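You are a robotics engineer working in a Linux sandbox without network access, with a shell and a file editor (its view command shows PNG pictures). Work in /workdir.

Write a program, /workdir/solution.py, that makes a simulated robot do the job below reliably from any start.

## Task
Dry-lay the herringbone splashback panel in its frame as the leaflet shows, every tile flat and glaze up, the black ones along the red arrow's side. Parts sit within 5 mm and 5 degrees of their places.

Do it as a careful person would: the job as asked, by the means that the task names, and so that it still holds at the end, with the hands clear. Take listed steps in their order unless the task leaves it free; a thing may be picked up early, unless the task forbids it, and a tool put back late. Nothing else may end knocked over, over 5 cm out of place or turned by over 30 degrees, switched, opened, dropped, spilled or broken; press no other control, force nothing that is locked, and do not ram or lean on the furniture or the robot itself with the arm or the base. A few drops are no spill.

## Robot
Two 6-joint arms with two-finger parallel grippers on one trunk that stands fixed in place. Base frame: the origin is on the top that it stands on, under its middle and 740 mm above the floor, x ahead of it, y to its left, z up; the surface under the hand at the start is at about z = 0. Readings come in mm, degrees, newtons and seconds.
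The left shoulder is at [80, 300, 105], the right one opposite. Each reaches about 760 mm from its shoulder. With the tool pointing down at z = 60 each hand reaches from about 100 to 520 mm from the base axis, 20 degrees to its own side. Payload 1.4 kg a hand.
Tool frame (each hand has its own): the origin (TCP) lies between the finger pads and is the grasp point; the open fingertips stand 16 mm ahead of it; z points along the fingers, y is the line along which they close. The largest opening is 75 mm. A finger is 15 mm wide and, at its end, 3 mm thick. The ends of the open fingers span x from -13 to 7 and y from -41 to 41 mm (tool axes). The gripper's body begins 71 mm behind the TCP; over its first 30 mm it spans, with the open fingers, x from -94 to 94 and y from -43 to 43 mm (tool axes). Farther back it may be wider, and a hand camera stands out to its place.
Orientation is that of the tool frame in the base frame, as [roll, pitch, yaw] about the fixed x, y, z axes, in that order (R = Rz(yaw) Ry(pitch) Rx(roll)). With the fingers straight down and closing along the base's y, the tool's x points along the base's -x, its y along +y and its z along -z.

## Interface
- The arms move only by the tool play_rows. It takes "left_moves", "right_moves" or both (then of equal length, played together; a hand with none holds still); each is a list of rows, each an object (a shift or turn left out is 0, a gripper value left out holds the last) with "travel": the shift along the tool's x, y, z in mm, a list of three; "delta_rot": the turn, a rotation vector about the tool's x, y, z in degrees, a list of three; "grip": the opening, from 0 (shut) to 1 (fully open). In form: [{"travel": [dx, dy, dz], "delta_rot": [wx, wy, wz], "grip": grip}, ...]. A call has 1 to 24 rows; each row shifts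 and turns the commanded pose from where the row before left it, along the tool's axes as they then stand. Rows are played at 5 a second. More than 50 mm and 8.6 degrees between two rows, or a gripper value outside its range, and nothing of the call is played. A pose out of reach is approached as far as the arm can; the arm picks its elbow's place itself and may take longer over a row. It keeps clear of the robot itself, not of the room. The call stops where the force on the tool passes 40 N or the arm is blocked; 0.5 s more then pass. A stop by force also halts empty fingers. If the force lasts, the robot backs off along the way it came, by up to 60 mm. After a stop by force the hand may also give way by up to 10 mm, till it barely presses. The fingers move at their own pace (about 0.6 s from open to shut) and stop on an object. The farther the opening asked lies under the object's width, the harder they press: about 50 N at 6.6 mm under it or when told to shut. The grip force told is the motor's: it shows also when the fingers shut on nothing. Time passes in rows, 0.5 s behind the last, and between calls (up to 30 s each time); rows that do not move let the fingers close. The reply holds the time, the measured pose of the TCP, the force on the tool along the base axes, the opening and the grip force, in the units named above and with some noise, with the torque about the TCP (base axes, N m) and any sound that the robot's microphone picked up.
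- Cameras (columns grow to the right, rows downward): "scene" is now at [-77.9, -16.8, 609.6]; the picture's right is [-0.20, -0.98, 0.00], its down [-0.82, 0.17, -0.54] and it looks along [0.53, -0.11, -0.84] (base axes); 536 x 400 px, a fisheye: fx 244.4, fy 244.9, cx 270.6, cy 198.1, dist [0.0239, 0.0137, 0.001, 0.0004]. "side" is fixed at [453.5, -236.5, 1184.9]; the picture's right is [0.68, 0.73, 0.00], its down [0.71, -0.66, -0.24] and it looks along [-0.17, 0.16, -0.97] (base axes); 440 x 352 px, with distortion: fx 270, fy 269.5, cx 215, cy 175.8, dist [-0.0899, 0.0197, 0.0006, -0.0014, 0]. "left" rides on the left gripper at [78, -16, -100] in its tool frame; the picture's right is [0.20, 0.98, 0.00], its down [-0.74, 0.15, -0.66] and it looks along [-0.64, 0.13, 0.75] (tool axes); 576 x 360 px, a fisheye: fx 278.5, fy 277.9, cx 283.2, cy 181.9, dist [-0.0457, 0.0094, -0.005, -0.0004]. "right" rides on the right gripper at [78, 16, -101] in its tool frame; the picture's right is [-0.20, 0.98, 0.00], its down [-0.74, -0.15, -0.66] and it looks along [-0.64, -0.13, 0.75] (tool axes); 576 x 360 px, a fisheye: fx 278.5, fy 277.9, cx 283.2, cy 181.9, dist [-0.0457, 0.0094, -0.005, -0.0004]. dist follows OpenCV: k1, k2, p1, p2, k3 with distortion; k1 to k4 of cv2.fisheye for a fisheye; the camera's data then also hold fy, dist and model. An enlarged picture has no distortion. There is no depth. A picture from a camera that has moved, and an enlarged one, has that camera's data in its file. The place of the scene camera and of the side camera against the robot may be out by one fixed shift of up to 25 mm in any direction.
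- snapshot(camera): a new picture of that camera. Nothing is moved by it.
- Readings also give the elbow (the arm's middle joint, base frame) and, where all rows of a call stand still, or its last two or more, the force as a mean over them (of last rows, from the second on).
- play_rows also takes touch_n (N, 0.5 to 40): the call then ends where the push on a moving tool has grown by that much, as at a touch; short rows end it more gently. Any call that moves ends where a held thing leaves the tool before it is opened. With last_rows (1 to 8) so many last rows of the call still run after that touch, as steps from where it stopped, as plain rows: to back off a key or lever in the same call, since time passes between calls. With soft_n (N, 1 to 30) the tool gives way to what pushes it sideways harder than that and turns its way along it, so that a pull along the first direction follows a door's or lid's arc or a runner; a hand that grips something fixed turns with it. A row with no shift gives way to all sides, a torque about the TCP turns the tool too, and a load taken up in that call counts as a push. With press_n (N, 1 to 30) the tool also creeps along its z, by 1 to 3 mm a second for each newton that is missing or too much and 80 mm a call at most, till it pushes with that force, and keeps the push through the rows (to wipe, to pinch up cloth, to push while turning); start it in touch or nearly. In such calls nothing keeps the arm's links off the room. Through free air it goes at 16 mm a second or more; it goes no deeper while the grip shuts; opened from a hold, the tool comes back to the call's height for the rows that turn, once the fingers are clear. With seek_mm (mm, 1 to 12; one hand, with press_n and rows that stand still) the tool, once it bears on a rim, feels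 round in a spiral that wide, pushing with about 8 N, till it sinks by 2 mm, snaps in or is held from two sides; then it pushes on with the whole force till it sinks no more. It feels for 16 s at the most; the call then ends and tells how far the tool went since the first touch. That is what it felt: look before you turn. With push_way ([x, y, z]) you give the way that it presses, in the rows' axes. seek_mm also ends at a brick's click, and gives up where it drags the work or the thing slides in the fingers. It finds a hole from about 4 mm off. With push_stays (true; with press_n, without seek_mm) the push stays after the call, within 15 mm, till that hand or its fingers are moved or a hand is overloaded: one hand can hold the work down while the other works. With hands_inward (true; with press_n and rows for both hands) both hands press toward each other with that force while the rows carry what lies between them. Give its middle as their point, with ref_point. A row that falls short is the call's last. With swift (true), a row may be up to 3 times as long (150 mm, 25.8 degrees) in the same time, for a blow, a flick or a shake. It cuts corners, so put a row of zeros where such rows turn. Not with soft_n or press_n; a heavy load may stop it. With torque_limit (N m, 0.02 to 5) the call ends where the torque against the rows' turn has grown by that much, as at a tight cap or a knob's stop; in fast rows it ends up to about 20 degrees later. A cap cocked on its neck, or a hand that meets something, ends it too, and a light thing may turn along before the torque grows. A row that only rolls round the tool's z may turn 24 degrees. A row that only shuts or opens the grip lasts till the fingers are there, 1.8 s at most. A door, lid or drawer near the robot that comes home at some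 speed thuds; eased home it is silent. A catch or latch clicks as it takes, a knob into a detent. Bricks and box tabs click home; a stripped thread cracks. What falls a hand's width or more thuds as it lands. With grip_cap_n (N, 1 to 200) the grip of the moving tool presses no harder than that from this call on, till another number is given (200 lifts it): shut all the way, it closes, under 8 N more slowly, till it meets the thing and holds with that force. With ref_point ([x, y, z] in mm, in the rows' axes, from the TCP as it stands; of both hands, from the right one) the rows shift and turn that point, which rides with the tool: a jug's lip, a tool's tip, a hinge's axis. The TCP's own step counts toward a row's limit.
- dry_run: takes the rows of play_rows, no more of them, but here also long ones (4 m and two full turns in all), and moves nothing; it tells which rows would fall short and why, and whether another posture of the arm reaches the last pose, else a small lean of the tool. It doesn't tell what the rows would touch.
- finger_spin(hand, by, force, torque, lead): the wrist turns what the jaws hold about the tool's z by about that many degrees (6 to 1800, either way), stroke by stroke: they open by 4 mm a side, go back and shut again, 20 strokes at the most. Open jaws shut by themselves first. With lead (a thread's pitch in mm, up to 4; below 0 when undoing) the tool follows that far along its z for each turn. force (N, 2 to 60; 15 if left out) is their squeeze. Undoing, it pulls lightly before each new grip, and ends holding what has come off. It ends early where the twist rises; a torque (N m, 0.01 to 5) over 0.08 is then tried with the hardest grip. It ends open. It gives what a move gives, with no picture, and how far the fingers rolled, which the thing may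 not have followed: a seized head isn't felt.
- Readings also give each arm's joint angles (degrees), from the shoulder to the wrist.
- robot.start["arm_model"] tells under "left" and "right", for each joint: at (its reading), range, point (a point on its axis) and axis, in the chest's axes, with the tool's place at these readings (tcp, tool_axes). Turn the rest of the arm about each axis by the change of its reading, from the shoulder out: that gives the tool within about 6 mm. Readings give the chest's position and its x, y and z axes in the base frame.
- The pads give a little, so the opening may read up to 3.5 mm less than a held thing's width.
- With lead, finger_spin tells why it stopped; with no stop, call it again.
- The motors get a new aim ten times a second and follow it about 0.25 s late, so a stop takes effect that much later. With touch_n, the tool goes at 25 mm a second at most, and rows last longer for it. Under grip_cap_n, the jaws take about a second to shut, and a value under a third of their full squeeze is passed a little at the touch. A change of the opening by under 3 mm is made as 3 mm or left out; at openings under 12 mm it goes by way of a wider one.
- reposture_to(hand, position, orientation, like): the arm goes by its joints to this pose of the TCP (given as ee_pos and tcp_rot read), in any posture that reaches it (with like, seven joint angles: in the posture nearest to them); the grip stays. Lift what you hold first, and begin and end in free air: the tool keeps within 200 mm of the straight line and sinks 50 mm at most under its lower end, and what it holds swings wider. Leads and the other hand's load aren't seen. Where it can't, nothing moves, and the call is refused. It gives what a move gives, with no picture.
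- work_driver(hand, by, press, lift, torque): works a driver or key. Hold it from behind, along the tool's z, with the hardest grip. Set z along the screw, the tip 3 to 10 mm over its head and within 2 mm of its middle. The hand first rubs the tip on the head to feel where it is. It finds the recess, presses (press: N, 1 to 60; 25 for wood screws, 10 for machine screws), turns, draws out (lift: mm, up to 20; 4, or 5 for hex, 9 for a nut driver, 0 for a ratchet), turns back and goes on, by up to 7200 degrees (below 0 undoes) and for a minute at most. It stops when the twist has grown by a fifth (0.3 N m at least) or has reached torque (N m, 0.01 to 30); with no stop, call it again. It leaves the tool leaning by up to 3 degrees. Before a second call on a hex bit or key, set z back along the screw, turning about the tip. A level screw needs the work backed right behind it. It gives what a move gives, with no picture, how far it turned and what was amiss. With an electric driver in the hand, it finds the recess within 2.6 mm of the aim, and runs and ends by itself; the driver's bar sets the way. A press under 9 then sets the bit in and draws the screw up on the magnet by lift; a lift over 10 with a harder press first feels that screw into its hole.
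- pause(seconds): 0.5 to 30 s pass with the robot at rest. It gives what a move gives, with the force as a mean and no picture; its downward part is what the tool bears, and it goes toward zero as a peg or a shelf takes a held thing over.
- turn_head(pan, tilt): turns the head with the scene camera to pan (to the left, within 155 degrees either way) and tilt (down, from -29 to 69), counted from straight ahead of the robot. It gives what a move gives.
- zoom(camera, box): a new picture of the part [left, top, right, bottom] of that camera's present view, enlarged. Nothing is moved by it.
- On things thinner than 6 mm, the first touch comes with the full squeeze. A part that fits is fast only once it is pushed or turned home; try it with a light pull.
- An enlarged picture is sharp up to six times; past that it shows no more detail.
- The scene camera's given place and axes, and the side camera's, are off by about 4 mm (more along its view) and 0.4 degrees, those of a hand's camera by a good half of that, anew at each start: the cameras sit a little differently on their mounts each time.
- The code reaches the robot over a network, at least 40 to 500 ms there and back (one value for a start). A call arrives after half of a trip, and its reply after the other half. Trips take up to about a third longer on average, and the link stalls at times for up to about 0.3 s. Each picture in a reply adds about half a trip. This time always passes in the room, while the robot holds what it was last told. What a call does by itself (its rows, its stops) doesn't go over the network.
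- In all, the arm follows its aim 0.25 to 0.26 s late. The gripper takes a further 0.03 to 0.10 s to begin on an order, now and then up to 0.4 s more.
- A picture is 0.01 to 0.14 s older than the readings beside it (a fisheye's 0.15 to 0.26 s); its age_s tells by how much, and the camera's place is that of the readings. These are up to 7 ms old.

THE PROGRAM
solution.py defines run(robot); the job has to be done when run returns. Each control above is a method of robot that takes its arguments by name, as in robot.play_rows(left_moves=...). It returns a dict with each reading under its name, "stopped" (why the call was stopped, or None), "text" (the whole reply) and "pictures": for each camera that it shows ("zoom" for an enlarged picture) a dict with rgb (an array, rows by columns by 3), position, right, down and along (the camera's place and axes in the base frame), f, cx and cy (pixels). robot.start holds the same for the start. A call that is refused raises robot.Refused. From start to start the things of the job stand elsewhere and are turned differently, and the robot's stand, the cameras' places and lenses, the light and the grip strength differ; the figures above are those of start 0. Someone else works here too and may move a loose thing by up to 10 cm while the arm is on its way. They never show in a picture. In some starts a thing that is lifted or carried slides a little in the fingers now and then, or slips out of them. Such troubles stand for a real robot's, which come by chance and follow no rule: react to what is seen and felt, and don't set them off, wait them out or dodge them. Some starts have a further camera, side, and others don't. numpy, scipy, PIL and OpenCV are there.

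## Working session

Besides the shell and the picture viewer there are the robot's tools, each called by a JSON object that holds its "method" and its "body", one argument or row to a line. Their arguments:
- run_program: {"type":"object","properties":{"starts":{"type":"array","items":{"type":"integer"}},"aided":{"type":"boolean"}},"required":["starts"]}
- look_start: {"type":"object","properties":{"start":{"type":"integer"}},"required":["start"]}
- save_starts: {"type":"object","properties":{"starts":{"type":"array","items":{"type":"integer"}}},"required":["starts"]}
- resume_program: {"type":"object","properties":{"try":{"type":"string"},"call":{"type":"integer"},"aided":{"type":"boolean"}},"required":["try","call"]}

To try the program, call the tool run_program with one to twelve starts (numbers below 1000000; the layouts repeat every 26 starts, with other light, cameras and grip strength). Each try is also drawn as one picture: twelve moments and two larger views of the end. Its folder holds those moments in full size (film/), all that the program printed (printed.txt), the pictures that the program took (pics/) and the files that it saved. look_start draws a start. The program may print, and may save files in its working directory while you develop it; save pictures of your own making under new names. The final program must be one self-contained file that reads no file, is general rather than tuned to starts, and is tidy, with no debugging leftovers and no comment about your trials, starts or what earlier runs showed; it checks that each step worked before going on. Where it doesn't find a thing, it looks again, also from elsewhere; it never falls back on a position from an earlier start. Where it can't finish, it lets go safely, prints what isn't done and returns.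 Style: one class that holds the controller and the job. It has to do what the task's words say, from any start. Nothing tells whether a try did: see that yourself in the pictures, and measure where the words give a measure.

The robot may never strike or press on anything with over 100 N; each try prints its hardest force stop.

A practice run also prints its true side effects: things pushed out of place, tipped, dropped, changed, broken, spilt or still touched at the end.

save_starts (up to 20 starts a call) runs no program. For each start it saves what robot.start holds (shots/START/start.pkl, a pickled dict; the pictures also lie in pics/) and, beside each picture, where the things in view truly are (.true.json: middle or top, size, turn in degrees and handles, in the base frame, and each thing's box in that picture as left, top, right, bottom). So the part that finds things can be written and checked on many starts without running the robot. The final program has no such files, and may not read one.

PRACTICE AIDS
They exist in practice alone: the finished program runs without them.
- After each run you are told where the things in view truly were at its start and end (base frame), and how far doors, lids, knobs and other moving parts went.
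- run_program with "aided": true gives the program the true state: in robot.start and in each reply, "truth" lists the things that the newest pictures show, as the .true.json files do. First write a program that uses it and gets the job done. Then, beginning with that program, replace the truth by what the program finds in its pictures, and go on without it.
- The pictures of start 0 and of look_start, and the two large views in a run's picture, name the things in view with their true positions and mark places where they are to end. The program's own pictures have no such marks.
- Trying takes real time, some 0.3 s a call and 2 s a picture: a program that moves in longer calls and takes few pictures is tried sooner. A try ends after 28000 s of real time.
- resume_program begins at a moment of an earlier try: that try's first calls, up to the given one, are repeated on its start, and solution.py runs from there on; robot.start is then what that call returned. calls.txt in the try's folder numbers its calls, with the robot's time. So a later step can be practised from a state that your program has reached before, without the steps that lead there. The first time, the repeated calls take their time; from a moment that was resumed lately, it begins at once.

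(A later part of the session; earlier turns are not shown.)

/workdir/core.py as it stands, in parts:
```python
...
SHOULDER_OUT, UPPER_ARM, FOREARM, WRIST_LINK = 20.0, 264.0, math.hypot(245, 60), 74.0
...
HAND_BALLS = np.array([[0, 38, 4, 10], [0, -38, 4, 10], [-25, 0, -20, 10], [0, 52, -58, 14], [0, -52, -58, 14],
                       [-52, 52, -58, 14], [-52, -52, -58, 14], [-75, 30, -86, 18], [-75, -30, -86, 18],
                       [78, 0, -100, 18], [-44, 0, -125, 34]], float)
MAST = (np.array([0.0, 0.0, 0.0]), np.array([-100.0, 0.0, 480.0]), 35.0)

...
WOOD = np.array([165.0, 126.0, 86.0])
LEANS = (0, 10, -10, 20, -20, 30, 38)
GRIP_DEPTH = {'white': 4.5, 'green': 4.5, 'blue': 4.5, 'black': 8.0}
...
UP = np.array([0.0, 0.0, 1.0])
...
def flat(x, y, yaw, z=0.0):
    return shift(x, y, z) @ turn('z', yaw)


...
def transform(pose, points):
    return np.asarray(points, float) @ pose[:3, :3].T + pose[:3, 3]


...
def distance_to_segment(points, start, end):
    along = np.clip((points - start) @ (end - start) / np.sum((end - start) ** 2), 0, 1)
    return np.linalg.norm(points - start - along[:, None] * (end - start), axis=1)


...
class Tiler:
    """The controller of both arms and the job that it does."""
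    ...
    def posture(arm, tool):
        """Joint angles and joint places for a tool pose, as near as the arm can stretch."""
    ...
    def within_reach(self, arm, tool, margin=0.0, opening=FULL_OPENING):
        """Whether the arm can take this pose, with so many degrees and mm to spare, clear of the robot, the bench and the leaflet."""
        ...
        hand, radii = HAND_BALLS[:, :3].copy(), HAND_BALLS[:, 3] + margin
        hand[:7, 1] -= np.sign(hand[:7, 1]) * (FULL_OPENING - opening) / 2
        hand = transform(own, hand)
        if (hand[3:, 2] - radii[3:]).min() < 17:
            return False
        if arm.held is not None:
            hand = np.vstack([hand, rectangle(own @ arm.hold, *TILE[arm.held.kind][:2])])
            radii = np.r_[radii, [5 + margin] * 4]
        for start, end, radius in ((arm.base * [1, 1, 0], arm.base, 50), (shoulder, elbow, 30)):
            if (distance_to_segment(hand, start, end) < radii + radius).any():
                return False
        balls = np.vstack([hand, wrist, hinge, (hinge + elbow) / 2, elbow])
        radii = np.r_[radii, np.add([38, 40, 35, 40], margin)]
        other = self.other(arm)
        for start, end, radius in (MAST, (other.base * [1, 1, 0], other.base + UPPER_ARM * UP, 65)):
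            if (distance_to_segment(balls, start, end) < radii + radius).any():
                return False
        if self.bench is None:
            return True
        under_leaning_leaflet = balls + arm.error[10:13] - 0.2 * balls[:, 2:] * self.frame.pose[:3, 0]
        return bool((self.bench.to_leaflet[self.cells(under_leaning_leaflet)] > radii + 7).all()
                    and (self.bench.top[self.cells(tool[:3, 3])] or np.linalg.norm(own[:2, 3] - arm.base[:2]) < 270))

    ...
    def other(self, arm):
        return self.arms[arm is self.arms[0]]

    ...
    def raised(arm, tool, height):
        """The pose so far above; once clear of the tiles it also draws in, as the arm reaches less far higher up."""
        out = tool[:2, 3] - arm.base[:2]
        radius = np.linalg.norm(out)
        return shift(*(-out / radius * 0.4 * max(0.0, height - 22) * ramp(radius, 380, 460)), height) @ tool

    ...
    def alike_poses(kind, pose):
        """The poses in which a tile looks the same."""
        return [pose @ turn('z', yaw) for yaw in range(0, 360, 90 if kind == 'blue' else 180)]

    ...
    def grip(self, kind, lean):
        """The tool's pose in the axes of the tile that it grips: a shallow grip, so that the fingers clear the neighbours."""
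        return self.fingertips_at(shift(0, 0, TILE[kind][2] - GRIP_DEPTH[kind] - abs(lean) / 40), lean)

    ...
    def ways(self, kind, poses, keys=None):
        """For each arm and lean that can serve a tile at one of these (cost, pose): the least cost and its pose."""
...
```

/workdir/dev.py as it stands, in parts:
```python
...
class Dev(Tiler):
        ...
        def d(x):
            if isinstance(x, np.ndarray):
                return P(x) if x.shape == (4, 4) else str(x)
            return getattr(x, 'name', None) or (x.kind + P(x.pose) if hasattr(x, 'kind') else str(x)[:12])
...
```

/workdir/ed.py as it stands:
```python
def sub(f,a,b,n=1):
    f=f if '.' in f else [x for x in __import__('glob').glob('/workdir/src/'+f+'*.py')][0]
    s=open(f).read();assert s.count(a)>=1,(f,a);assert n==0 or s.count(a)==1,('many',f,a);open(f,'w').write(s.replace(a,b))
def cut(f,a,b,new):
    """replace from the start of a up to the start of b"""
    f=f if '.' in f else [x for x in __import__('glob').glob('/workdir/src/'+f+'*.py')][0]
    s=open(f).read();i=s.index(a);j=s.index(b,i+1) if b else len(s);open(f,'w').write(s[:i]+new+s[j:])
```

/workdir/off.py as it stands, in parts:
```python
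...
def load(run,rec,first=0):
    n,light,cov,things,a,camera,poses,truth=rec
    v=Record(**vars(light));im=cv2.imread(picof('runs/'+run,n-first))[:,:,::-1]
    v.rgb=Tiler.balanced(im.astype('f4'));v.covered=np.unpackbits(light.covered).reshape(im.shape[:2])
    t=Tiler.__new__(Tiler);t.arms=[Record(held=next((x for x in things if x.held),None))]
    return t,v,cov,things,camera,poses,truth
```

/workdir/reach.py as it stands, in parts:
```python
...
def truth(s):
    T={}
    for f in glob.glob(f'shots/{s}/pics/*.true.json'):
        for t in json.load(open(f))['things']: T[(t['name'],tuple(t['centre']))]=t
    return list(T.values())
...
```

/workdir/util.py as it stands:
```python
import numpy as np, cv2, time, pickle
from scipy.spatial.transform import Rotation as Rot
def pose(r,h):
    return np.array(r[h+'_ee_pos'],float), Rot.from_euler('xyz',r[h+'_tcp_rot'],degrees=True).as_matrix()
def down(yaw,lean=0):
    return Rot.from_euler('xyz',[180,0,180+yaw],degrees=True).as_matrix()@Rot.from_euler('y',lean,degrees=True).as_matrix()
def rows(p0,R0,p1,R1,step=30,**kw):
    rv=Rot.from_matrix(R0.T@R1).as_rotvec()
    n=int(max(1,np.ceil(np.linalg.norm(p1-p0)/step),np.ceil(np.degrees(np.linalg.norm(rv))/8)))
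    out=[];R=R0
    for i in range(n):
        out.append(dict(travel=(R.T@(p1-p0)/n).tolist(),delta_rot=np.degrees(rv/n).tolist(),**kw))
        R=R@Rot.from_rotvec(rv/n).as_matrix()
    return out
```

```bash
cd /workdir && cat dev.py ed.py lg.sh build.sh
```

```text
# ======================================================================= development wrapper
import pickle, traceback, time, os
np.set_printoptions(precision=1, suppress=True, linewidth=200)
LOG = open('log.txt', 'w')
FITS = open('fits.pkl', 'wb')
RESUME = None


class Proxy:
    def __init__(self, robot):
        self.r, self.n, self.time, self.truth, self.last = robot, 0, 0, [], None
        self.start, self.Refused = robot.start, robot.Refused

    def __getattr__(self, name):
        def call(**kw):
            self.n += 1
            reply = getattr(self.r, name)(**kw)
            self.time = reply.get('time', self.time)
            if reply.get('truth'):
                self.truth = reply['truth']
            if name == 'play_rows':
                self.last = reply
                odd = [k for k in reply if 'reach' in k or 'sound' in k or 'heard' in k]
                if reply['stopped'] or odd:
                    log('   !!', self.n, reply['stopped'], [(k[:24], str(reply[k])[:90]) for k in odd])
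            return reply
        return call


def log(*a):
    print(*a, file=LOG, flush=True)


def overlay(view, res, k=1):
    im = np.ascontiguousarray(np.clip(view.rgb[:, :, ::-1], 0, 255).astype('u1'))
    e = res.edges
    for u, f, a, m, n, sc in zip(e.pixels, e.found, e.agrees, e.miss, e.normal, e.scale):
        p = u + m * sc * n
        cv2.circle(im, tuple(int(x) for x in np.clip(p, -999, 9999) * 16), 17, (0, 255, 0) if a else (0, 0, 255) if f else (255, 0, 255), -1, cv2.LINE_AA, 4)
    return im


def P(pose):
    r = np.degrees(Rotation.from_matrix(pose[:3, :3] @ turn('z', -yaw_of(pose))[:3, :3]).as_rotvec())
    return f'({pose[0,3]:.1f},{pose[1,3]:.1f},{pose[2,3]:.1f}|{yaw_of(pose):.1f}' + (f' t{tilt_of(pose):.1f})' if 0.3 < tilt_of(pose) < 90 else ')')


def C(c):
    return f'[{c[0]:.1f} {c[1]:.1f} {c[2]:.1f}|{np.degrees(c[3]):.1f} {np.degrees(c[4]):.1f} {np.degrees(c[5]):.1f}]'


class Dev(Tiler):
    depth = 0

    def true_of(self, tile):
        best = None
        for t in self.robot.truth:
            if tile.kind in t['name']:
                d = math.dist(t['centre'][:2], tile.pose[:2, 3])
                if d < 45 and (best is None or d < best[0]):
                    best = d, t
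        if best is None:
            return ''
        t = best[1]
        c = transform(tile.pose, [0, 0, TILE[tile.kind][2] / 2])
        return f" est-true {c - np.array(t['centre'])} {wrapped(yaw_of(tile.pose) - t['yaw'], 90):.1f}"

    def look(self, arm, focus=None, *a, **k):
        before = None if focus is None else (self.true_pose(arm) @ arm.hold if focus is arm.held else focus.pose)
        r = super().look(arm, focus, *a, **k)
        n = self.robot.n
        cv2.imwrite(f'L{n:04d}.jpg', overlay(r.view, r), [1, 85])
        s = f'{"  " * self.depth}look {n} {arm.name[0]} tr={int(r.trusted)} d{C(r.change)} sd{np.sqrt(np.diag(r.covariance))[:3]} n={r.edges.agrees.sum()}/{len(r.edges.agrees)}'
        if focus is not None:
            s += f' foc={r.focus:.2f} {P(focus.pose)} moved{C(change_between(before, focus.pose))}' + self.true_of(focus)
            if focus.slot is not None:
                s += ' off' + C(change_between(self.frame.pose @ focus.slot.place, min(self.alike_poses(focus.kind, focus.pose), key=lambda p: abs(wrapped(yaw_of(p) - yaw_of(self.frame.pose @ focus.slot.place))))))
        log(s)
        return r

    def fit(self, view, pivot, covariance, things, *a, **k):
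        light = Record(**{key: v for key, v in vars(view).items() if key not in ('rgb', 'covered')}, covered=np.packbits(view.covered))
        r = super().fit(view, pivot, covariance, things, *a, **k)
        if hasattr(view, 'tool') and len(things) > 1:
            pickle.dump((self.robot.n, light, covariance, [Record(kind=t.kind, pose=t.pose, spread=t.spread, held=any(t is arm.held for arm in self.arms)) for t in things], a, r.camera, r.poses, self.robot.truth), FITS)
            FITS.flush()
        return r

    def settle(self, arm, goal, *a, **k):
        n = self.robot.n
        ok = super().settle(arm, goal, *a, **k)
        log(f'{"  " * self.depth}settle {n}+{self.robot.n - n} ok={int(ok)} miss{C(change_between(self.true_pose(arm), goal))} lead{change_between(arm.reading, arm.command)[:3]}')
        return ok

    def set_opening(self, arm, opening):
        super().set_opening(arm, opening)
        log(f'{"  " * self.depth}opening {opening:.1f} -> {arm.width}', P(self.true_pose(arm) @ arm.hold) if arm.held is not None else '')

    def work_on(self, slot):
        robot, self.robot = self.robot, None
        pickle.dump((dict(vars(self), park_swings=None), robot.start), open(f'S{robot.n:04d}.pkl', 'wb')) if SAVE else None
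        self.robot = robot
        log(f'=== {self.robot.n} t={self.robot.time:.0f} {slot.name}')
        try:
            return super().work_on(slot)
        except RuntimeError as e:
            log('TROUBLE', self.robot.n, e)
            raise
        except Exception:
            log('CRASH', traceback.format_exc())
            raise

    def check_panel(self):
        robot, self.robot = self.robot, None
        pickle.dump((dict(vars(self), park_swings=None), robot.start), open(f'S{robot.n:04d}.pkl', 'wb'))
        self.robot = robot
        log(f'=== {self.robot.n} t={self.robot.time:.0f} CHECK')
        super().check_panel()
        log('offs', *[f'{np.linalg.norm((inverse(self.frame.pose @ s.place) @ s.tile.pose)[:2, 3]):.1f}' for s in self.slots if s.tile])

    def look_from(self, arm, tool):
        r = super().look_from(arm, tool)
        log('  ' * self.depth + 'sup', *[f'{t.kind[:3]}{min(a, 1.5 * b):.2f}' for t, a, b in zip(r.things, r.support, r.pinned)])
        return r


def traced(name, describe=None):
    def method(self, *a, **k):
        def d(x):
            if isinstance(x, np.ndarray):
                return P(x) if x.shape == (4, 4) else str(x)
            return getattr(x, 'name', None) or (x.kind + P(x.pose) if hasattr(x, 'kind') else str(x)[:12])
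        log('  ' * self.depth + f'{name} {self.robot.n}', *map(d, a))
        self.depth += 1
        try:
            r = getattr(Tiler, name)(self, *a, **k)
        finally:
            self.depth -= 1
        if describe:
            log('  ' * self.depth + '->', describe(self, r))
        return r
    setattr(Dev, name, method)


for name in ('pick', 'put_down', 'drag', 'lay', 'calibrate', 'correct', 'nudge'):
    if hasattr(Tiler, name):
        traced(name)
traced('inspect', lambda s, r: sum(map(s.is_done, s.slots)))
traced('find_lost', lambda s, r: ' '.join(t.kind[:3] + P(t.pose) for t in s.tiles[-2:]))
traced('fallen_in', lambda s, r: None if r is None else P(r))
for name in ('survey', 'search'):
    traced(name, lambda s, r: f'frame {P(s.frame.pose)} {len(s.tiles)} ' + ' '.join(t.kind[:3] + P(t.pose) for t in s.tiles if t.slot is None))
SAVE = True


def job(t):
    t.finish()


def run(robot):
    proxy = Proxy(robot)
    t0 = time.time()
    try:
        if RESUME:
            state, proxy.start = pickle.load(open('/workdir/runs/' + RESUME, 'rb'))
            proxy.n = int(RESUME[-8:-4])
            t = Dev.__new__(Dev)
            vars(t).update(state)
            t.robot = proxy
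            for arm in t.arms:
                vars(arm).setdefault('lost', None)
                vars(arm).setdefault('backdrop', 0.0)
                if arm.lost is not None: arm.lost.spread = LOOSE
            t.park_swings = itertools.cycle((105, 35, 68))
            for slot in t.slots:
                slot.steps = 0
            for tile in t.tiles:
                tile.spread = next((s for s in (LOOSE, LAID, HELD, ASKEW, PERCHED) if s.shape == tile.spread.shape and np.allclose(s, tile.spread)), tile.spread)
            job(t)
        else:
            t = Dev(proxy)
            t.run()
    except Exception:
        traceback.print_exc()
        log(traceback.format_exc())
    print('calls', proxy.n, 'time', proxy.time, 'real', round(time.time() - t0), 'done', sum(map(t.is_done, t.slots)))
    log('frame', t.frame and P(t.frame.pose))
def sub(f,a,b,n=1):
    f=f if '.' in f else [x for x in __import__('glob').glob('/workdir/src/'+f+'*.py')][0]
    s=open(f).read();assert s.count(a)>=1,(f,a);assert n==0 or s.count(a)==1,('many',f,a);open(f,'w').write(s.replace(a,b))
def cut(f,a,b,new):
    """replace from the start of a up to the start of b"""
    f=f if '.' in f else [x for x in __import__('glob').glob('/workdir/src/'+f+'*.py')][0]
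    s=open(f).read();i=s.index(a);j=s.index(b,i+1) if b else len(s);open(f,'w').write(s[:i]+new+s[j:])
#!/bin/sh
# lg.sh run from_call to_call [width]
awk -v a=$2 -v b=$3 '{for(i=1;i<=3;i++) if($i ~ /^[0-9]+(\+[0-9]+)?$/ && $1!="->" && $1!="opening"){n=$i+0;break}} n>=a&&n<=b' runs/$1/log.txt | cut -c1-${4:-210}
#!/bin/sh
cd /workdir; cat src/*.py > core.py; if [ -n "$1" ]; then cat core.py "$@" > solution.py; else cp core.py solution.py; fi
```

```bash
cd /workdir && cat t17.py t18.py t20.py t21.py x3.py replay.py
```

```text
"""why tiles are missed"""
from replay import *
import sys,off
def why(t,views,plan,m,offset):
    kind=[k for k in TILE if k in m['name']][0]
    pose=flat(*(np.array(m['centre'][:2])+offset),m['yaw'])
    seen=t.share(plan,plan.seen,pose,*np.add(TILE[kind][:2],14))
    if seen<0.75: return None
    found=t.match(plan,TILE[kind][:2],range(0,90 if kind=='blue' else 180,10),plan.thing,plan.wood)
    near=[f for f in found if math.dist(f[1:3],pose[:2,3])<25]
    s=f'{kind}{m["centre"][:2]} seen{seen:.2f} thing{t.share(plan,plan.thing,pose,*np.subtract(TILE[kind][:2],8)):.2f}'
    if not near: return s+' no match'
    sc,x,y,yaw=near[0];pose=flat(x,y,yaw);s+=f' score{sc:.2f} col={t.has_colour(plan,kind,pose)}'+str({n[:3]:round(t.share(plan,getattr(plan,n),pose,*np.subtract(TILE[kind][:2],8)),2) for n in TILE})
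    tile=Record(kind=kind,pose=pose,spread=spread(8,.005,.005,6));core=t.footprint(tile,margin=-7)
    view=max(views,key=lambda view:t.in_sight(view,t.pixels(view,core)).sum()-np.abs(t.pixels(view,pose[:3,3])/len(view.rgb)-.5).max())
    r=t.fit(view,view.pose,np.diag(FIXED**2),[tile],(8,5,3,2))
    t.last=view,r,pose
    return s+f' sup{r.support[0]:.2f} sides{r.sides[0]} '+off.lines(r,0)
def crop(t,k=3):
    view,r,pose=t.last;im=off.overlay(t,view,r,k);u=t.pixels(view,pose[:3,3]+[0,0,10])*k
    return np.hstack([cv2.getRectSubPix(x,(300,300),tuple(map(float,u))) for x in (im,cv2.resize(np.clip(view.rgb[:,:,::-1],0,255).astype('u1'),None,fx=k,fy=k,interpolation=cv2.INTER_CUBIC))])
if __name__=='__main__':
  ims=[]
  for run in sys.argv[1:]:
    mt=Tiler.map_tiles
    def keep(self,views,plan,*a): self.views0=views;mt(self,views,plan,*a)
    Tiler.map_tiles=keep;t=survey(run);Tiler.map_tiles=mt
    tr=[m for m in truth(int(run.split('start')[1])%26) if 'tile' in m['name']]
    d=[min((x.pose[:2,3]-m['centre'][:2] for m in tr),key=np.linalg.norm) for x in t.tiles];offset=np.median(d,0)
    for m in tr:
        if not any(x.kind in m['name'] and math.dist(x.pose[:2,3]-offset,m['centre'][:2])<15 for x in t.tiles):
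            t.last=None
            if (w:=why(t,t.views0,t.plan0,m,offset)):
                print(run,w)
                if t.last: ims.append(crop(t))
  ims+=[np.zeros_like(ims[0])]*(-len(ims)%2)
  cv2.imwrite('pics/z.png',np.vstack([np.hstack(ims[i:i+2]) for i in range(0,len(ims),2)]))
"""detection on hand pictures: misses and false finds"""
from t17 import *
import off,random
from multiprocessing import Pool
def state(run,n):
    fs=sorted(glob.glob(f'runs/{run}/S*.pkl'));f=[f for f in fs if int(f[-8:-4])<=n][-1]
    st,start=pickle.load(open(f,'rb'))
    if st['frame'] is None: st,start=pickle.load(open(fs[1],'rb'))
    t=Tiler.__new__(Tiler);vars(t).update(st);t.robot=Record(start=start)
    for tile in t.tiles: tile.spread=next((s for s in (LOOSE,LAID,HELD,ASKEW,PERCHED) if s.shape==tile.spread.shape and np.allclose(s,tile.spread)),tile.spread)
    return t
def one(run):
    F=off.fits(run);out=[];ims=[];hit=0
    log=open(f'runs/{run}/log.txt').read().split('\n')
    ns=[int(l.split()[1]) for l,nx in zip(log,log[1:]) if l.split()[:1]==['look'] and 'tr=1' in l and (nx.split()[:1]==['sup'] or 'foc=' in l)]
    ns=[n for n in ns if n in F];random.seed(1);ns=sorted(random.sample(ns,min(len(ns),N)))
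    for n in ns:
        _,v,cov,things,camera,poses,tr=off.load(run,F[n][0]);tr=[m for m in tr if 'tile' in m['name']]
        if any(x.held for x in things) or not tr or v.pose[2,3]<125: continue
        v.pose=camera;t=state(run,n);t.tiles=[]
        for a in t.arms:a.held=None
        d=[min((p[:2,3]-m['centre'][:2] for m in tr),key=np.linalg.norm) for p in poses[1:]];offset=np.median(d,0)
        if np.linalg.norm(offset)>30: continue
        reach=230;low=np.clip(2*np.floor((v.pose[:2,3]+.6*v.pose[2,3]*v.pose[:2,2]-reach)/2),MAP_LOW,MAP_HIGH-2*reach)
        plan=t.from_above([v],low,low+2*reach,12);t.map_tiles([v],plan)
        for m in tr:
            if m['centre'][2]>10: continue
            if any(x.kind in m['name'] and math.dist(x.pose[:2,3]-offset,m['centre'][:2])<15 for x in t.tiles): hit+=1;continue
            k=[k for k in TILE if k in m['name']][0]
            if t.share(plan,plan.seen,flat(*(offset+m['centre'][:2]),m['yaw']),*np.add(TILE[k][:2],14))<0.88: continue
            t.last=None;w=why(t,[v],plan,m,offset);out.append(f'{run[4:]} {n} MISS {w}')
            if t.last: ims.append(crop(t,1.5))
        for x in t.tiles:
            if not any(x.kind in m['name'] and math.dist(x.pose[:2,3]-offset,m['centre'][:2])<15 for m in tr) and x.kind!='green': out.append(f'{run[4:]} {n} FALSE {x.kind} {x.pose[:2,3]}')
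    return out,ims,hit
N=45
if __name__=='__main__':
    R=Pool(8).map(one,sys.argv[1:]);ims=[i for r in R for i in r[1]]
    for r in R:
        for l in r[0]: print(l[:int(__import__('os').environ.get('W',200))])
    print('hits',sum(r[2] for r in R))
    ims=ims[:18];ims+=[np.zeros_like(ims[0])]*(-len(ims)%3)
    cv2.imwrite('pics/z.png',np.vstack([np.hstack(ims[i:i+3]) for i in range(0,len(ims),3)]))
import pickle,numpy as np
from core import *
np.set_printoptions(precision=0,suppress=True,linewidth=200)
D=pickle.load(open('runs/027_start20/dry.pkl','rb'))
t=Tiler(Record(start=pickle.load(open('shots/20/start.pkl','rb'))))
rows=[]
for i,tool,text,ok in D:
    arm=t.arms[i];p=t.posture(arm,tool);bad='no clear' in text
    cam=transform(tool,[78,-16*arm.side,-100]);hand=transform(tool,HAND_BALLS[:,:3])
    r=np.linalg.norm(tool[:2,3]-arm.base[:2])
    camr=np.linalg.norm(cam[:2]-arm.base[:2])
    dm=(distance_to_segment(np.vstack([hand,p.chain[1:]]),*MAST[:2])-np.r_[HAND_BALLS[:,3],40,40,38]).min()
    rows.append((bad,ok,r,camr,cam[2],np.degrees(p.angles[2]),np.degrees(p.angles[1]),np.degrees(p.angles[3]),dm,distance_to_segment(cam[None],p.chain[0],p.chain[1])[0],(distance_to_segment(hand,p.chain[0],p.chain[1])-HAND_BALLS[:,3]).min(),(distance_to_segment(hand,arm.base*[1,1,0],arm.base)-HAND_BALLS[:,3]).min(),'every' in text))
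R=np.array(rows,float);pickle.dump(R,open('dryR.pkl','wb'))
import PIL.Image,PIL.ImageDraw
def plot(x,y,m,lim,title):
    im=np.full((450,450,3),255,'u1')
    for r in R[m]:
        c=(0,0,255) if r[0] else (0,160,0) if r[12] else (255,150,0)
        cv2.circle(im,(int((r[x]-lim[0])/(lim[1]-lim[0])*450),450-int((r[y]-lim[2])/(lim[3]-lim[2])*450)),2,c,-1)
    cv2.putText(im,title+str(lim),(5,15),0,.4,(0,0,0));cv2.rectangle(im,(0,0),(449,449),(0,0,0));return im
far=R[:,8]>90
cv2.imwrite('pics/z.png',np.hstack([plot(3,4,far,(0,200,50,250),'cam r, z'),plot(11,10,far,(0,200,0,200),'hand-base, hand-upper'),plot(8,11,R[:,11]>100,(-50,150,100,400),'mast, base')]))
import pickle,numpy as np
from core import *
np.set_printoptions(precision=0,suppress=True,linewidth=200)
D=pickle.load(open('runs/027_start20/dry.pkl','rb'))
t=Tiler(Record(start=pickle.load(open('shots/20/start.pkl','rb'))))
G={'tips':[0,1],'mid':[2],'knuck':[3,4],'knuck2':[5,6],'body':[7,8],'cam':[9],'motor':[10],'wrist':[11],'hinge':[12],'fore':[13],'elbow':[14]}
X=[];Y=[];I=[]
for i,tool,text,ok in D:
    arm=t.arms[i];o=t.other(arm);p=t.posture(arm,tool);s,e,h,w=p.chain
    B=HAND_BALLS[:,:3].copy();B[9,1]=-16*arm.side
    balls=np.vstack([transform(tool,B),w,h,(h+e)/2,e])
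    if (balls[3:11,2]-HAND_BALLS[3:,3]).min()<17: continue
    segs={'base':(arm.base*[1,1,0],arm.base+[0,0,20]),'upper':(s,e),'mast':MAST[:2],'other':(o.base*[1,1,0],o.base+264*UP),'foot':(arm.base*[1,1,0]+[0,70,0],arm.base*[1,1,0]-[0,70,0])}
    f={(g,b):distance_to_segment(balls[ix],*seg).min() for g,ix in G.items() for b,seg in segs.items() if not(b in('base','upper','foot') and ix[0]>10)}
    X.append(list(f.values()));Y.append('no clear' in text);I.append((i,tool[:3,3],yaw_of(tool),180-tilt_of(tool),np.degrees(p.angles)))
names=list(f);X=np.array(X);Y=np.array(Y);left=np.ones(len(Y),bool)
while True:
    best=(0,)
    for j in range(X.shape[1]):
        for T in np.unique(X[left&Y,j]):
            m=left&(X[:,j]<=T);g=(m&Y).sum()-1.0*(m&~Y).sum()
            if g>best[0]:best=g,j,T,(m&Y).sum(),(m&~Y).sum()
    if best[0]<1:break
    print(names[best[1]],round(best[2]),best[3:]);left&=X[:,best[1]]>best[2]
print((left&Y).sum())
for k in np.nonzero(left&Y)[0][:14]:print(*I[k])
print({n:round(X[~Y,j].min()) for j,n in enumerate(names) if X[~Y,j].min()<130})
Dev.finish=lambda t:job(t)
def job(t):
    import random
    random.seed(3)
    for arm in t.arms: t.park(arm)
    out=[]
    for k in range(900):
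        arm=t.arms[k%2]
        if k%3==0: tool=t.about_base(arm,random.uniform(-110,110),random.uniform(110,230),random.choice((24,24,66,100)),random.uniform(-110,110),random.choice((0,0,10,-10,-20,20,30)))
        elif k%3==1: tool=t.about_base(arm,random.uniform(-110,110),random.uniform(110,200),random.choice((24,24,66)),random.uniform(-45,45),random.choice((0,0,10,-10,-20)))
        else: tool=t.about_base(arm,-arm.side*random.uniform(45,140),random.uniform(150,480),random.choice((24,24,66,100)),random.uniform(-110,110),random.choice((0,0,10,-10,-20,20,30)))
        a=t.posture(arm,tool).angles
        if (a<JOINT_LOW).any() or (a>JOINT_HIGH).any(): continue
        row=change_between(np.eye(4),inverse(arm.command)@tool)
        try: r=t.robot.dry_run(**{arm.name+'_moves':[{'travel':row[:3].tolist(),'delta_rot':np.degrees(row[3:]).tolist()}]})
        except Exception as e: r={'text':'EXC '+str(e)}
        out.append((k%2,tool,r['text'],t.within_reach(arm,tool,1)))
    pickle.dump(out,open('dry.pkl','wb'))
"""offline survey from the pictures of a run"""
import pickle,glob,json,numpy as np,cv2
from core import *
from reach import truth
np.set_printoptions(precision=1,suppress=True,linewidth=200)
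def pic(f):
    d=json.load(open(f[:-3]+'json'));d['rgb']=cv2.imread(f)[:,:,::-1];return d
def survey(run):
    s=int(run.split('start')[1]);start=pickle.load(open(f'shots/{s%26}/start.pkl','rb'))
    zs=iter(sorted(glob.glob(f'runs/{run}/pics/*zoom.png')))
    t=Tiler(Record(start=start,zoom=lambda **k:{'pictures':{'zoom':pic(next(zs))}}))
    t.scene_pose=t.camera_pose(pic(f'runs/{run}/pics/002_scene.png'))
    def park(arm,swing=68): arm.reading=arm.command=t.about_base(arm,arm.side*swing,200,110)
    t.park=park
    mb=t.map_bench
    def keep(plan): t.plan0=plan;mb(plan)
    t.map_bench=keep
    t.survey();del t.park,t.map_bench
    return t
def draw(t,name='pics/z.png',extra=()):
    im=np.zeros(t.bench.top.shape+(3,),'u1');im[t.bench.top]=(60,60,60);im[t.bench.bare]+=np.uint8((0,40,80));im[t.bench.to_leaflet==0]=(0,0,255)
    def poly(o,c): cv2.polylines(im,[np.int32((o[:,:2]-MAP_LOW)[:,::-1]/2)],True,c,1)
    for o,_ in t.obstacles(None): poly(o,(255,255,255))
    for o in extra: poly(o,(0,255,0))
    cv2.imwrite(name,im[::-1,::-1]);return im
if __name__=='__main__':
    import sys
    ims=[draw(survey(r)) for r in sys.argv[1:]]
    cv2.imwrite('pics/z.png',np.vstack([i[::-1,::-1] for i in ims]))
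```

```bash
cd /workdir && ./build.sh && python t21.py; python - <<'E'
import pickle,collections,re
D=pickle.load(open('runs/027_start20/dry.pkl','rb'))
c=collections.Counter(re.sub(r'[-\d.]+','#',d[2])[:330] for d in D)
for k,v in c.most_common(8): print(v,k,'\n')
E
```

```text
('cam', 'upper') 62 (np.int64(94), np.int64(1))
('motor', 'mast') 112 (np.int64(72), np.int64(6))
('knuck', 'foot') 95 (np.int64(25), np.int64(3))
('fore', 'mast') 49 (np.int64(9), np.int64(0))
('knuck', 'base') 73 (np.int64(9), np.int64(1))
('tips', 'mast') 46 (np.int64(4), np.int64(0))
('cam', 'mast') 37 (np.int64(3), np.int64(0))
('tips', 'foot') 43 (np.int64(2), np.int64(0))
('knuck', 'other') 111 (np.int64(2), np.int64(0))
('knuck2', 'mast') 64 (np.int64(3), np.int64(1))
('cam', 'foot') 75 (np.int64(1), np.int64(0))
('hinge', 'mast') 80 (np.int64(1), np.int64(0))
('elbow', 'mast') 110 (np.int64(1), np.int64(0))
19
0 [-53. 157.  24.] -129.61798203727037 10.000000000000028 [-129.  -16.  141.   45.    0.    1.]
0 [ 15. 104.  24.] 2.58060437359611 10.000000000000028 [ -99.  -12.  137.   56.  -10. -102.]
1 [-127.   20.   66.] 134.33026159401606 8.537736562175269e-07 [122.  32.  76.  71.  -0. -13.]
0 [134. 161.  24.] -166.41675418004317 0.0 [-78. -24. 146.  57.   0.  88.]
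1 [  34. -139.   24.] 66.4178742582644 8.537736562175269e-07 [ 92. -11. 138.  53.   0.  26.]
1 [ 99. -98.  24.] 94.13594087219106 0.0 [ 82.  -0. 128.  52.  -0. -12.]
0 [135. 137.  24.] -78.19284137677803 10.000000000000028 [-66. -16. 141.  46.   2.  12.]
1 [-106.   62.   66.] -156.46738378570103 10.000000000000028 [125.  32.  80.  71.  10. -78.]
0 [202. 174.  24.] -58.746793162082504 30.0 [-36. -35. 154.  33.  11.  20.]
0 [ 63. 421.  66.] 53.45901721393459 19.99999999999997 [ 73.  -5. 130.  74.  -7.  18.]
1 [ 183. -441.   24.] -31.38943138562016 20.0 [-50. -25. 147.  39.  -6. -18.]
1 [  39. -187.   66.] 74.06838574770732 20.0 [ 88.  -5. 130.  75.  -5.  13.]
0 [ 64. 417.  66.] 126.90072767989419 10.000000000000028 [ 92. -36. 141.  66.  -6. -34.]
1 [ 103. -122.   24.] 82.65662310610317 10.000000000000028 [ 77. -15. 140.  45.  -1.  -6.]
{('tips', 'base'): 74, ('tips', 'upper'): 57, ('tips', 'mast'): 52, ('tips', 'other'): 114, ('tips', 'foot'): 53, ('mid', 'base'): 116, ('mid', 'upper'): 98, ('mid', 'mast'): 89, ('mid', 'foot'): 84, ('knuck', 'base'): 70, ('knuck', 'upper'): 60, ('knuck', 'mast'): 37, ('knuck', 'other'): 119, ('knuck', 'foot'): 90, ('knuck2', 'base'): 85, ('knuck2', 'upper'): 65, ('knuck2', 'mast'): 40, ('knuck2', 'other'): 88, ('knuck2', 'foot'): 85, ('body', 'base'): 116, ('body', 'upper'): 102, ('body', 'mast'): 57, ('body', 'other'): 104, ('body', 'foot'): 110, ('cam', 'base'): 71, ('cam', 'upper'): 59, ('cam', 'mast'): 39, ('cam', 'foot'): 78, ('motor', 'base'): 111, ('motor', 'upper'): 100, ('motor', 'mast'): 87, ('wrist', 'mast'): 80, ('hinge', 'mast'): 79, ('fore', 'mast'): 53}
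340 every row is in reach 

127 right hand would fall short: row # (row #: the arm would meet the robot's body; short by # mm and # degrees; another posture of the arm reaches the last pose) 

126 left hand would fall short: row # (row #: the arm would meet the robot's body; short by # mm and # degrees; another posture of the arm reaches the last pose) 

99 left hand would fall short: row # (row #: the arm would meet the robot's body; short by # mm and # degrees; no clear posture reaches the last pose from here; it does with the tool turned by [#, #, #] degrees about the base axes) 

95 right hand would fall short: row # (row #: the arm would meet the robot's body; short by # mm and # degrees; no clear posture reaches the last pose from here; it does with the tool turned by [#, #, #] degrees about the base axes) 

26 left hand would fall short: row # (row #: the arm would meet the robot's body; short by # mm and # degrees; no clear posture reaches the last pose from here) 

25 right hand would fall short: row # (row #: the arm would meet the robot's body; short by # mm and # degrees; no clear posture reaches the last pose from here) 

3 left hand would fall short: row # (row #: joint # at its end (# is at the shoulder); short by # mm and # degrees; another posture of the arm reaches the last pose) 
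```

```bash
cd /workdir && cat > t22.py <<'E'
import pickle,numpy as np,random
from core import *
np.set_printoptions(precision=0,suppress=True,linewidth=200)
D=pickle.load(open('runs/027_start20/dry.pkl','rb'))
t=Tiler(Record(start=pickle.load(open('shots/20/start.pkl','rb'))))
print([a.base for a in t.arms])
B=[];Y=[];S=[];E=[];BA=[];OB=[]
for i,tool,text,ok in D:
    arm=t.arms[i];o=t.other(arm);p=t.posture(arm,tool);s,e,h,w=p.chain
    H=HAND_BALLS[:,:3].copy()
    balls=np.vstack([transform(tool,H),w,h,(h+e)/2,e])
    if (balls[3:11,2]-HAND_BALLS[3:,3]).min()<17: continue
    B.append(balls);Y.append('no clear' in text);S.append(s);E.append(e);BA.append(arm.base);OB.append(o.base)
B,Y,S,E,BA,OB=map(np.array,(B,Y,S,E,BA,OB))
def seg(P,a,b):
    a=np.broadcast_to(a,(len(P),3))[:,None];b=np.broadcast_to(b,(len(P),3))[:,None]
    u=np.clip(((P-a)*(b-a)).sum(-1)/((b-a)**2).sum(-1),0,1);return np.linalg.norm(P-a-u[...,None]*(b-a),axis=-1)
def bad(p):
    r=np.r_[p['tip'],p['tip'],10,p['kn'],p['kn'],p['kn2'],p['kn2'],p['body'],p['body'],p['cam'],p['motor'],p['wrist'],p['hinge'],p['fore'],p['elbow']]
    m=(seg(B[:,:11],BA*[1,1,0],BA)-r[:11]).min(1)<p['base']
    m|=(seg(B[:,:11],S,E)-r[:11]).min(1)<p['upper']
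    m|=(seg(B[:,:11],BA*[1,1,0]+[0,p['fy'],p['fz']],BA*[1,1,0]+[0,-p['fy'],p['fz']])-r[:11]).min(1)<p['foot']
    m|=(seg(B,np.array([p['mx'],0,0]),np.array([p['mx2'],0,480]))-r).min(1)<p['mast']
    m|=(seg(B,OB*[1,1,0],OB+264*UP)-r).min(1)<p['other']
    return m
p=dict(tip=10,kn=14,kn2=14,body=18,cam=18,motor=50,wrist=38,hinge=40,fore=35,elbow=40,base=60,upper=45,fy=70,fz=45,foot=45,mx=0,mx2=-100,mast=50,other=65)
def cost(p):
    m=bad(p);return 3*(Y&~m).sum()+(m&~Y).sum()
print(len(Y),Y.sum(),(Y&~bad(p)).sum(),(bad(p)&~Y).sum())
random.seed(0);c=cost(p);p0=dict(p)
f=lambda q:cost(q)+sum(abs(q[k]-p0[k]) for k in q)*0.05
c=f(p)
for it in range(9000):
    q=dict(p)
    for k in random.sample(list(p),random.choice((1,2,3))): q[k]+=random.choice((-8,-4,-2,-1,1,2,4,8))
    if (d:=f(q))<=c+0.4*random.random()*(it<7000): p,c=q,d
print(p,(Y&~bad(p)).sum(),(bad(p)&~Y).sum())
E
python t22.py
```

```text
[array([ 60., 300., 105.]), array([  60., -300.,  105.])]
844 245 33 47
{'tip': 9, 'kn': 10, 'kn2': 16, 'body': 18, 'cam': 18, 'motor': 56, 'wrist': 38, 'hinge': 40, 'fore': 47, 'elbow': 40, 'base': 73, 'upper': 47, 'fy': 73, 'fz': 42, 'foot': 46, 'mx': -1, 'mx2': -100, 'mast': 50, 'other': 77} 6 63
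```

```bash
cd /workdir && cat simplan.py t16.py reach.py | head -120; ls runs | tr '\n' ' '
```

```text
from core import *
import pickle,time,sys
from reach import truth
np.set_printoptions(precision=0,suppress=True,linewidth=200)
class R: pass
for s in map(int,sys.argv[1:]):
    D=pickle.load(open(f'runs/013_start{s}/data.pkl','rb'));r=R();r.start=D['start'];t=Tiler(r)
    rd,vs=D['sets'][0]
    for v in vs: v.rgb=t.balanced(v.rgb.astype('f4'));t.cover(v, np.vstack([MAST[0] + 30 * CUBE, MAST[1] + 8 * CUBE]))
    t.scene_view=lambda p,h: Record(**vars(min(vs,key=lambda v:np.abs(t.pixels(v,p)-268).max())))
    t.find_frame(vs);plan=t.from_above(vs,MAP_LOW,MAP_HIGH,12);t.map_bench(plan);t.map_tiles(vs,plan)
    tr=truth(s);E=[];extra=[]
    for x in t.tiles:
        m=min(tr,key=lambda k:math.dist(k['centre'][:2],x.pose[:2,3]));e=x.pose[:2,3]-m['centre'][:2]
        if np.linalg.norm(e)<30: E.append(e)
        elif x.kind=='green': extra.append(x)
    e=np.median(E,0)
    for a in t.arms: a.error[10:12]=e
    t.tiles=extra+[Record(kind=[k for k in TILE if k in m['name']][0],pose=flat(*(m['centre'][:2]+e),m['yaw']),spread=LOOSE,slot=None,failures=0) for m in tr]
    t.bench.bare|=~t.bench.seen
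    out=[];t0=time.time()
    for slot in t.slots:
        for k in range(6):
            p=t.plan(slot)
            if p is None: out.append('NONE');break
            cv2.fillConvexPoly(t.bench.bare.view(np.uint8), np.int32(t.cells(t.footprint(p.tile, margin=10))[::-1]).T, 1)
            if p.action=='drag': out.append(f"\n   DRAG {p.tile.kind}{p.tile.pose[:2,3]}->{p.goal[:2,3]} c{p.cost:.0f} lean{180-tilt_of(p.press):.0f}")
            else:
                G=t.grip(slot.kind,p.lean);p.arm.held=p.tile;p.arm.hold=inverse(G)
                try: n=len(t.route(p.arm,t.raised(p.arm,p.start@G,HOVER),t.raised(p.arm,p.goal@G,HOVER)))
                except RuntimeError: n='NOWAY'
                p.arm.held=None
                out.append(f"{'RELAY' if p.action=='relay' else ''}{p.arm.name[0]}{p.lean}/{p.cost:.0f}/{n}"+(str(p.goal[:2,3]) if p.action=='relay' else ''))
            p.tile.pose=p.goal
            if p.action=='lay': p.tile.slot=slot;break
    print(s,round(time.time()-t0),' '.join(out))
from replay import *
import sys,time
def P(p): return f'({p[0,3]:.0f},{p[1,3]:.0f}|{yaw_of(p):.0f})'
ims=[]
for run in sys.argv[1:]:
    t=survey(run);s=int(run.split('start')[1]);extra=[]
    for m in truth(s):
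        k=[k for k in TILE if k in m['name']]
        if k and all(math.dist(x.pose[:2,3],m['centre'][:2])>35 for x in t.tiles): t.tiles.append(Record(kind=k[0],pose=flat(*m['centre'][:2],m['yaw']),spread=LOOSE,slot=None,failures=0))
    for x in t.tiles:
        for i in range(4):
            if t.ways_to_take(x):break
            t0=time.time();p=t.plan_drag(x)
            if p is None: print(s,x.kind,P(x.pose),'NONE');break
            print(s,x.kind,P(x.pose),'->',P(p.goal),round(p.cost),p.pressing,p.way,'lean',round(180-tilt_of(p.tool)),'roll',round(np.degrees(t.posture(p.arm,x.pose@p.tool).angles[5])),'short',round(t.shortfall(x,x.pose)),round(t.shortfall(x,p.goal)),f'{time.time()-t0:.1f}s')
            extra.append(t.footprint(x));x.pose=p.goal
    ims.append(draw(t,extra=extra)[::-1,::-1])
cv2.imwrite('pics/z.png',cv2.resize(np.vstack(ims),None,fx=.7,fy=.7,interpolation=cv2.INTER_AREA))
import numpy as np,pickle,json,glob,cv2
from util import down
np.set_printoptions(precision=1,suppress=True,linewidth=200)
LO=np.array([-148,-88,2,-88,2,-118.]);HI=np.array([173,118,175,88,178,118.])
def ik(side,p,R):
    # side +1 left
    W=p+R@np.array([-44,0,-166.3])-np.array([60,300*side,105.])
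    az=np.arctan2(W[1],W[0]);c,s=np.cos(az),np.sin(az)
    Rl=np.array([[c,s,0],[-s,c,0],[0,0,1]])@R
    a=Rl[:,2];th=np.arctan2(a[0],a[2])%(2*np.pi)
    r=np.hypot(W[0],W[1])-20-74*np.sin(th);z=W[2]-74*np.cos(th)
    d=np.hypot(r,z);L1,L2=264,np.hypot(245,60)
    if d>L1+L2-3:return None
    e=np.arccos((d*d-L1*L1-L2*L2)/(2*L1*L2))
    q2=np.arctan2(r,z)-np.arctan2(L2*np.sin(e),L1+L2*np.cos(e));q3=e+np.arctan2(60,245)
    b=np.array([np.cos(th),0,-np.sin(th)])
    q5=np.pi/2+side*np.arcsin(a[1])*-1
    q6=np.arctan2(b@Rl[:,1],b@Rl[:,0])*side*-1
    q=np.degrees([-side*az,q2,q3,th-q2-q3,q5,q6])
    return q
def ok(q,m=2): return q is not None and (q>LO+m).all() and (q<HI-m).all()
def truth(s):
    T={}
    for f in glob.glob(f'shots/{s}/pics/*.true.json'):
        for t in json.load(open(f))['things']: T[(t['name'],tuple(t['centre']))]=t
    return list(T.values())
if __name__=='__main__':
  from util import pose
  d=pickle.load(open('shots/5/start.pkl','rb'))
  for h,s in (('left',1),('right',-1)): print(ik(s,*pose(d,h)),d[h+'_joint angles'])
  print(ik(-1,np.array([415.,-379.7,28.6]),down(90)))
  for s in range(26):
    out=[]
    for t in truth(s):
        best=(99,)
        for side in (1,-1):
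            for k in range(0,360,90 if 'blue' in t['name'] else 180):
                for lean in sorted(range(-60,65,5),key=abs):
                    if ok(ik(side,np.array([*t['centre'][:2],24]),down(t['yaw']+k,lean))):
                        best=min(best,(abs(lean),lean,side));break
        r=min(np.hypot(t['centre'][0]-60,t['centre'][1]-300*sd) for sd in (1,-1))
        if best[0]>0 or r<170: out.append(f"{t['name'][:8]}@{t['centre'][:2]} r{r:.0f} lean{best[1:]}")
    print(s,out)
003_start1 004_start18 005_start18 006_start18 007_start18 008_start24 009_start18 010_start18 011_start18 012_start18 013_start10 013_start13 013_start22 013_start24 013_start3 013_start6 014_start18 015_start18 016_start18 017_start18 018_start18 019_start18 020_start1 020_start2 020_start3 020_start4 021_start1 022_start1 023_start1 024_start24 024_start25 025_start12 025_start24 025_start25 026_start0 026_start12 026_start16 026_start20 026_start22 026_start23 026_start24 026_start25 026_start3 027_start20 
```

```bash
cd /workdir && cp core.py core_old.py && python - <<'E'
from ed import *
sub('a',"MAST = (np.array([0.0, 0.0, 0.0]), np.array([-100.0, 0.0, 480.0]), 35.0)","MAST = (np.array([0.0, 0.0, 0.0]), np.array([-100.0, 0.0, 480.0]))")
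cut('b',"        for start, end, radius in ((arm.base * [1, 1, 0], arm.base, 50)","        if self.bench is None:","""        foot, other = arm.base * [1, 1, 0], self.other(arm).base
        for start, end, radius in ((foot, arm.base, 68), (foot + [0, 72, 42], foot + [0, -72, 42], 42), (shoulder, elbow, 46)):
            if (distance_to_segment(hand, start, end) < radii + radius).any():
                return False
        balls = np.vstack([hand, wrist, hinge, (hinge + elbow) / 2, elbow])
        radii = np.r_[radii, np.add([38, 40, 40, 40], margin)]
        for start, end, radius in ((*MAST, 50), (other * [1, 1, 0], other + UPPER_ARM * UP, 72)):
            room = distance_to_segment(balls, start, end) - radii - radius
            if room.min() < 0 or room[MOTOR] < 22:
                return False
""")
sub('a',"MAST = (","MOTOR = len(HAND_BALLS) - 1\nMAST = (")
E
./build.sh; cat > t23.py <<'E'
import core,core_old,pickle,numpy as np,math
from reach import truth
from multiprocessing import Pool
def one(s):
    out=[]
    ts=[m.Tiler(m.Record(start=pickle.load(open(f'shots/{s}/start.pkl','rb')))) for m in (core_old,core)]
    for m in truth(s):
        k=[k for k in core.TILE if k in m['name']]
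        if not k: continue
        pose=core.flat(*m['centre'][:2],m['yaw'])
        w=[t.ways(k[0],[(0,p) for p in t.alike_poses(k[0],pose)]) for t in ts]
        c=[min([v[0] for v in x.values()] or [999]) for x in w]
        if c[1]>c[0]+8: out.append(f"{s} {k[0]} {m['centre'][:2]} {m['yaw']} {c[0]:.0f}->{c[1]:.0f} {list(w[1])}")
    return out
for o in Pool(8).map(one,range(26)):
    for l in o: print(l)
E
python t23.py
```

```text
0 green [207.0, 283.0] 12.0 0->15 [(0, -10), (0, -20)]
2 white [131.0, -186.0] -55.0 0->22 [(0, 38), (1, 20)]
12 green [53.0, 129.0] 78.0 0->10 [(1, 10)]
13 white [126.0, -424.0] 45.0 0->22 [(1, 20), (1, -20), (1, 30), (1, 38)]
19 black [130.0, 385.0] 80.0 15->999 []
24 white [-125.0, 38.0] 147.0 22->35 [(0, 30), (0, 38)]
```

```bash
cd /workdir && python - <<'E'
from ed import *
sub('a',"LEANS = (0, 10, -10, 20, -20, 30, 38)","LEANS = (0, 10, -10, 20, -20, 30, -30, 38)")
E
./build.sh; python t23.py; python - <<'E'
from core import *
import pickle
np.set_printoptions(precision=0,suppress=True)
t=Tiler(Record(start=pickle.load(open('shots/19/start.pkl','rb'))))
arm=t.arms[0]
for lean in (-10,-20,-30,-38):
    tool=flat(130,385,80)@t.grip('black',lean)
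    for T in (tool,t.raised(arm,tool,42)):
        p=t.posture(arm,T);H=HAND_BALLS[:,:3].copy();H[:7,1]-=np.sign(H[:7,1])*21;h=transform(T,H);f=arm.base*[1,1,0]
        print(lean,np.degrees(p.angles),[round((distance_to_segment(h,a,b)-HAND_BALLS[:,3]-r).min()) for a,b,r in ((f,arm.base,68),(f+[0,72,42],f+[0,-72,42],42),(p.chain[0],p.chain[1],46))],t.within_reach(arm,T,1,33))
E
```

```text
0 green [207.0, 283.0] 12.0 0->15 [(0, -10), (0, -20), (0, -30)]
2 white [131.0, -186.0] -55.0 0->22 [(0, 38), (1, 20)]
12 green [53.0, 129.0] 78.0 0->10 [(1, 10)]
13 white [126.0, -424.0] 45.0 0->22 [(1, 20), (1, -20), (1, 30), (1, -30), (1, 38)]
19 black [130.0, 385.0] 80.0 15->46 [(0, -30)]
24 white [-125.0, 38.0] 147.0 22->35 [(0, 30), (0, 38)]
-10 [ 62. -14. 143.  61.   3. -18.] [-15, 6, -10] False
-10 [ 62. -18. 135.  72.   3. -18.] [11, 5, 0] False
-20 [ 64.  -2. 138.  64.   5. -15.] [2, 6, -2] False
-20 [ 64.  -7. 131.  75.   5. -15.] [23, 6, 5] True
-30 [ 66.   9. 132.  68.   7. -12.] [21, 7, 7] True
-30 [ 66.   4. 127.  78.   7. -12.] [25, 7, 9] True
-38 [ 67.  18. 128.  71.   8. -10.] [27, 8, 14] True
-38 [ 67.  12. 124.  81.   8. -10.] [27, 8, 12] True
```

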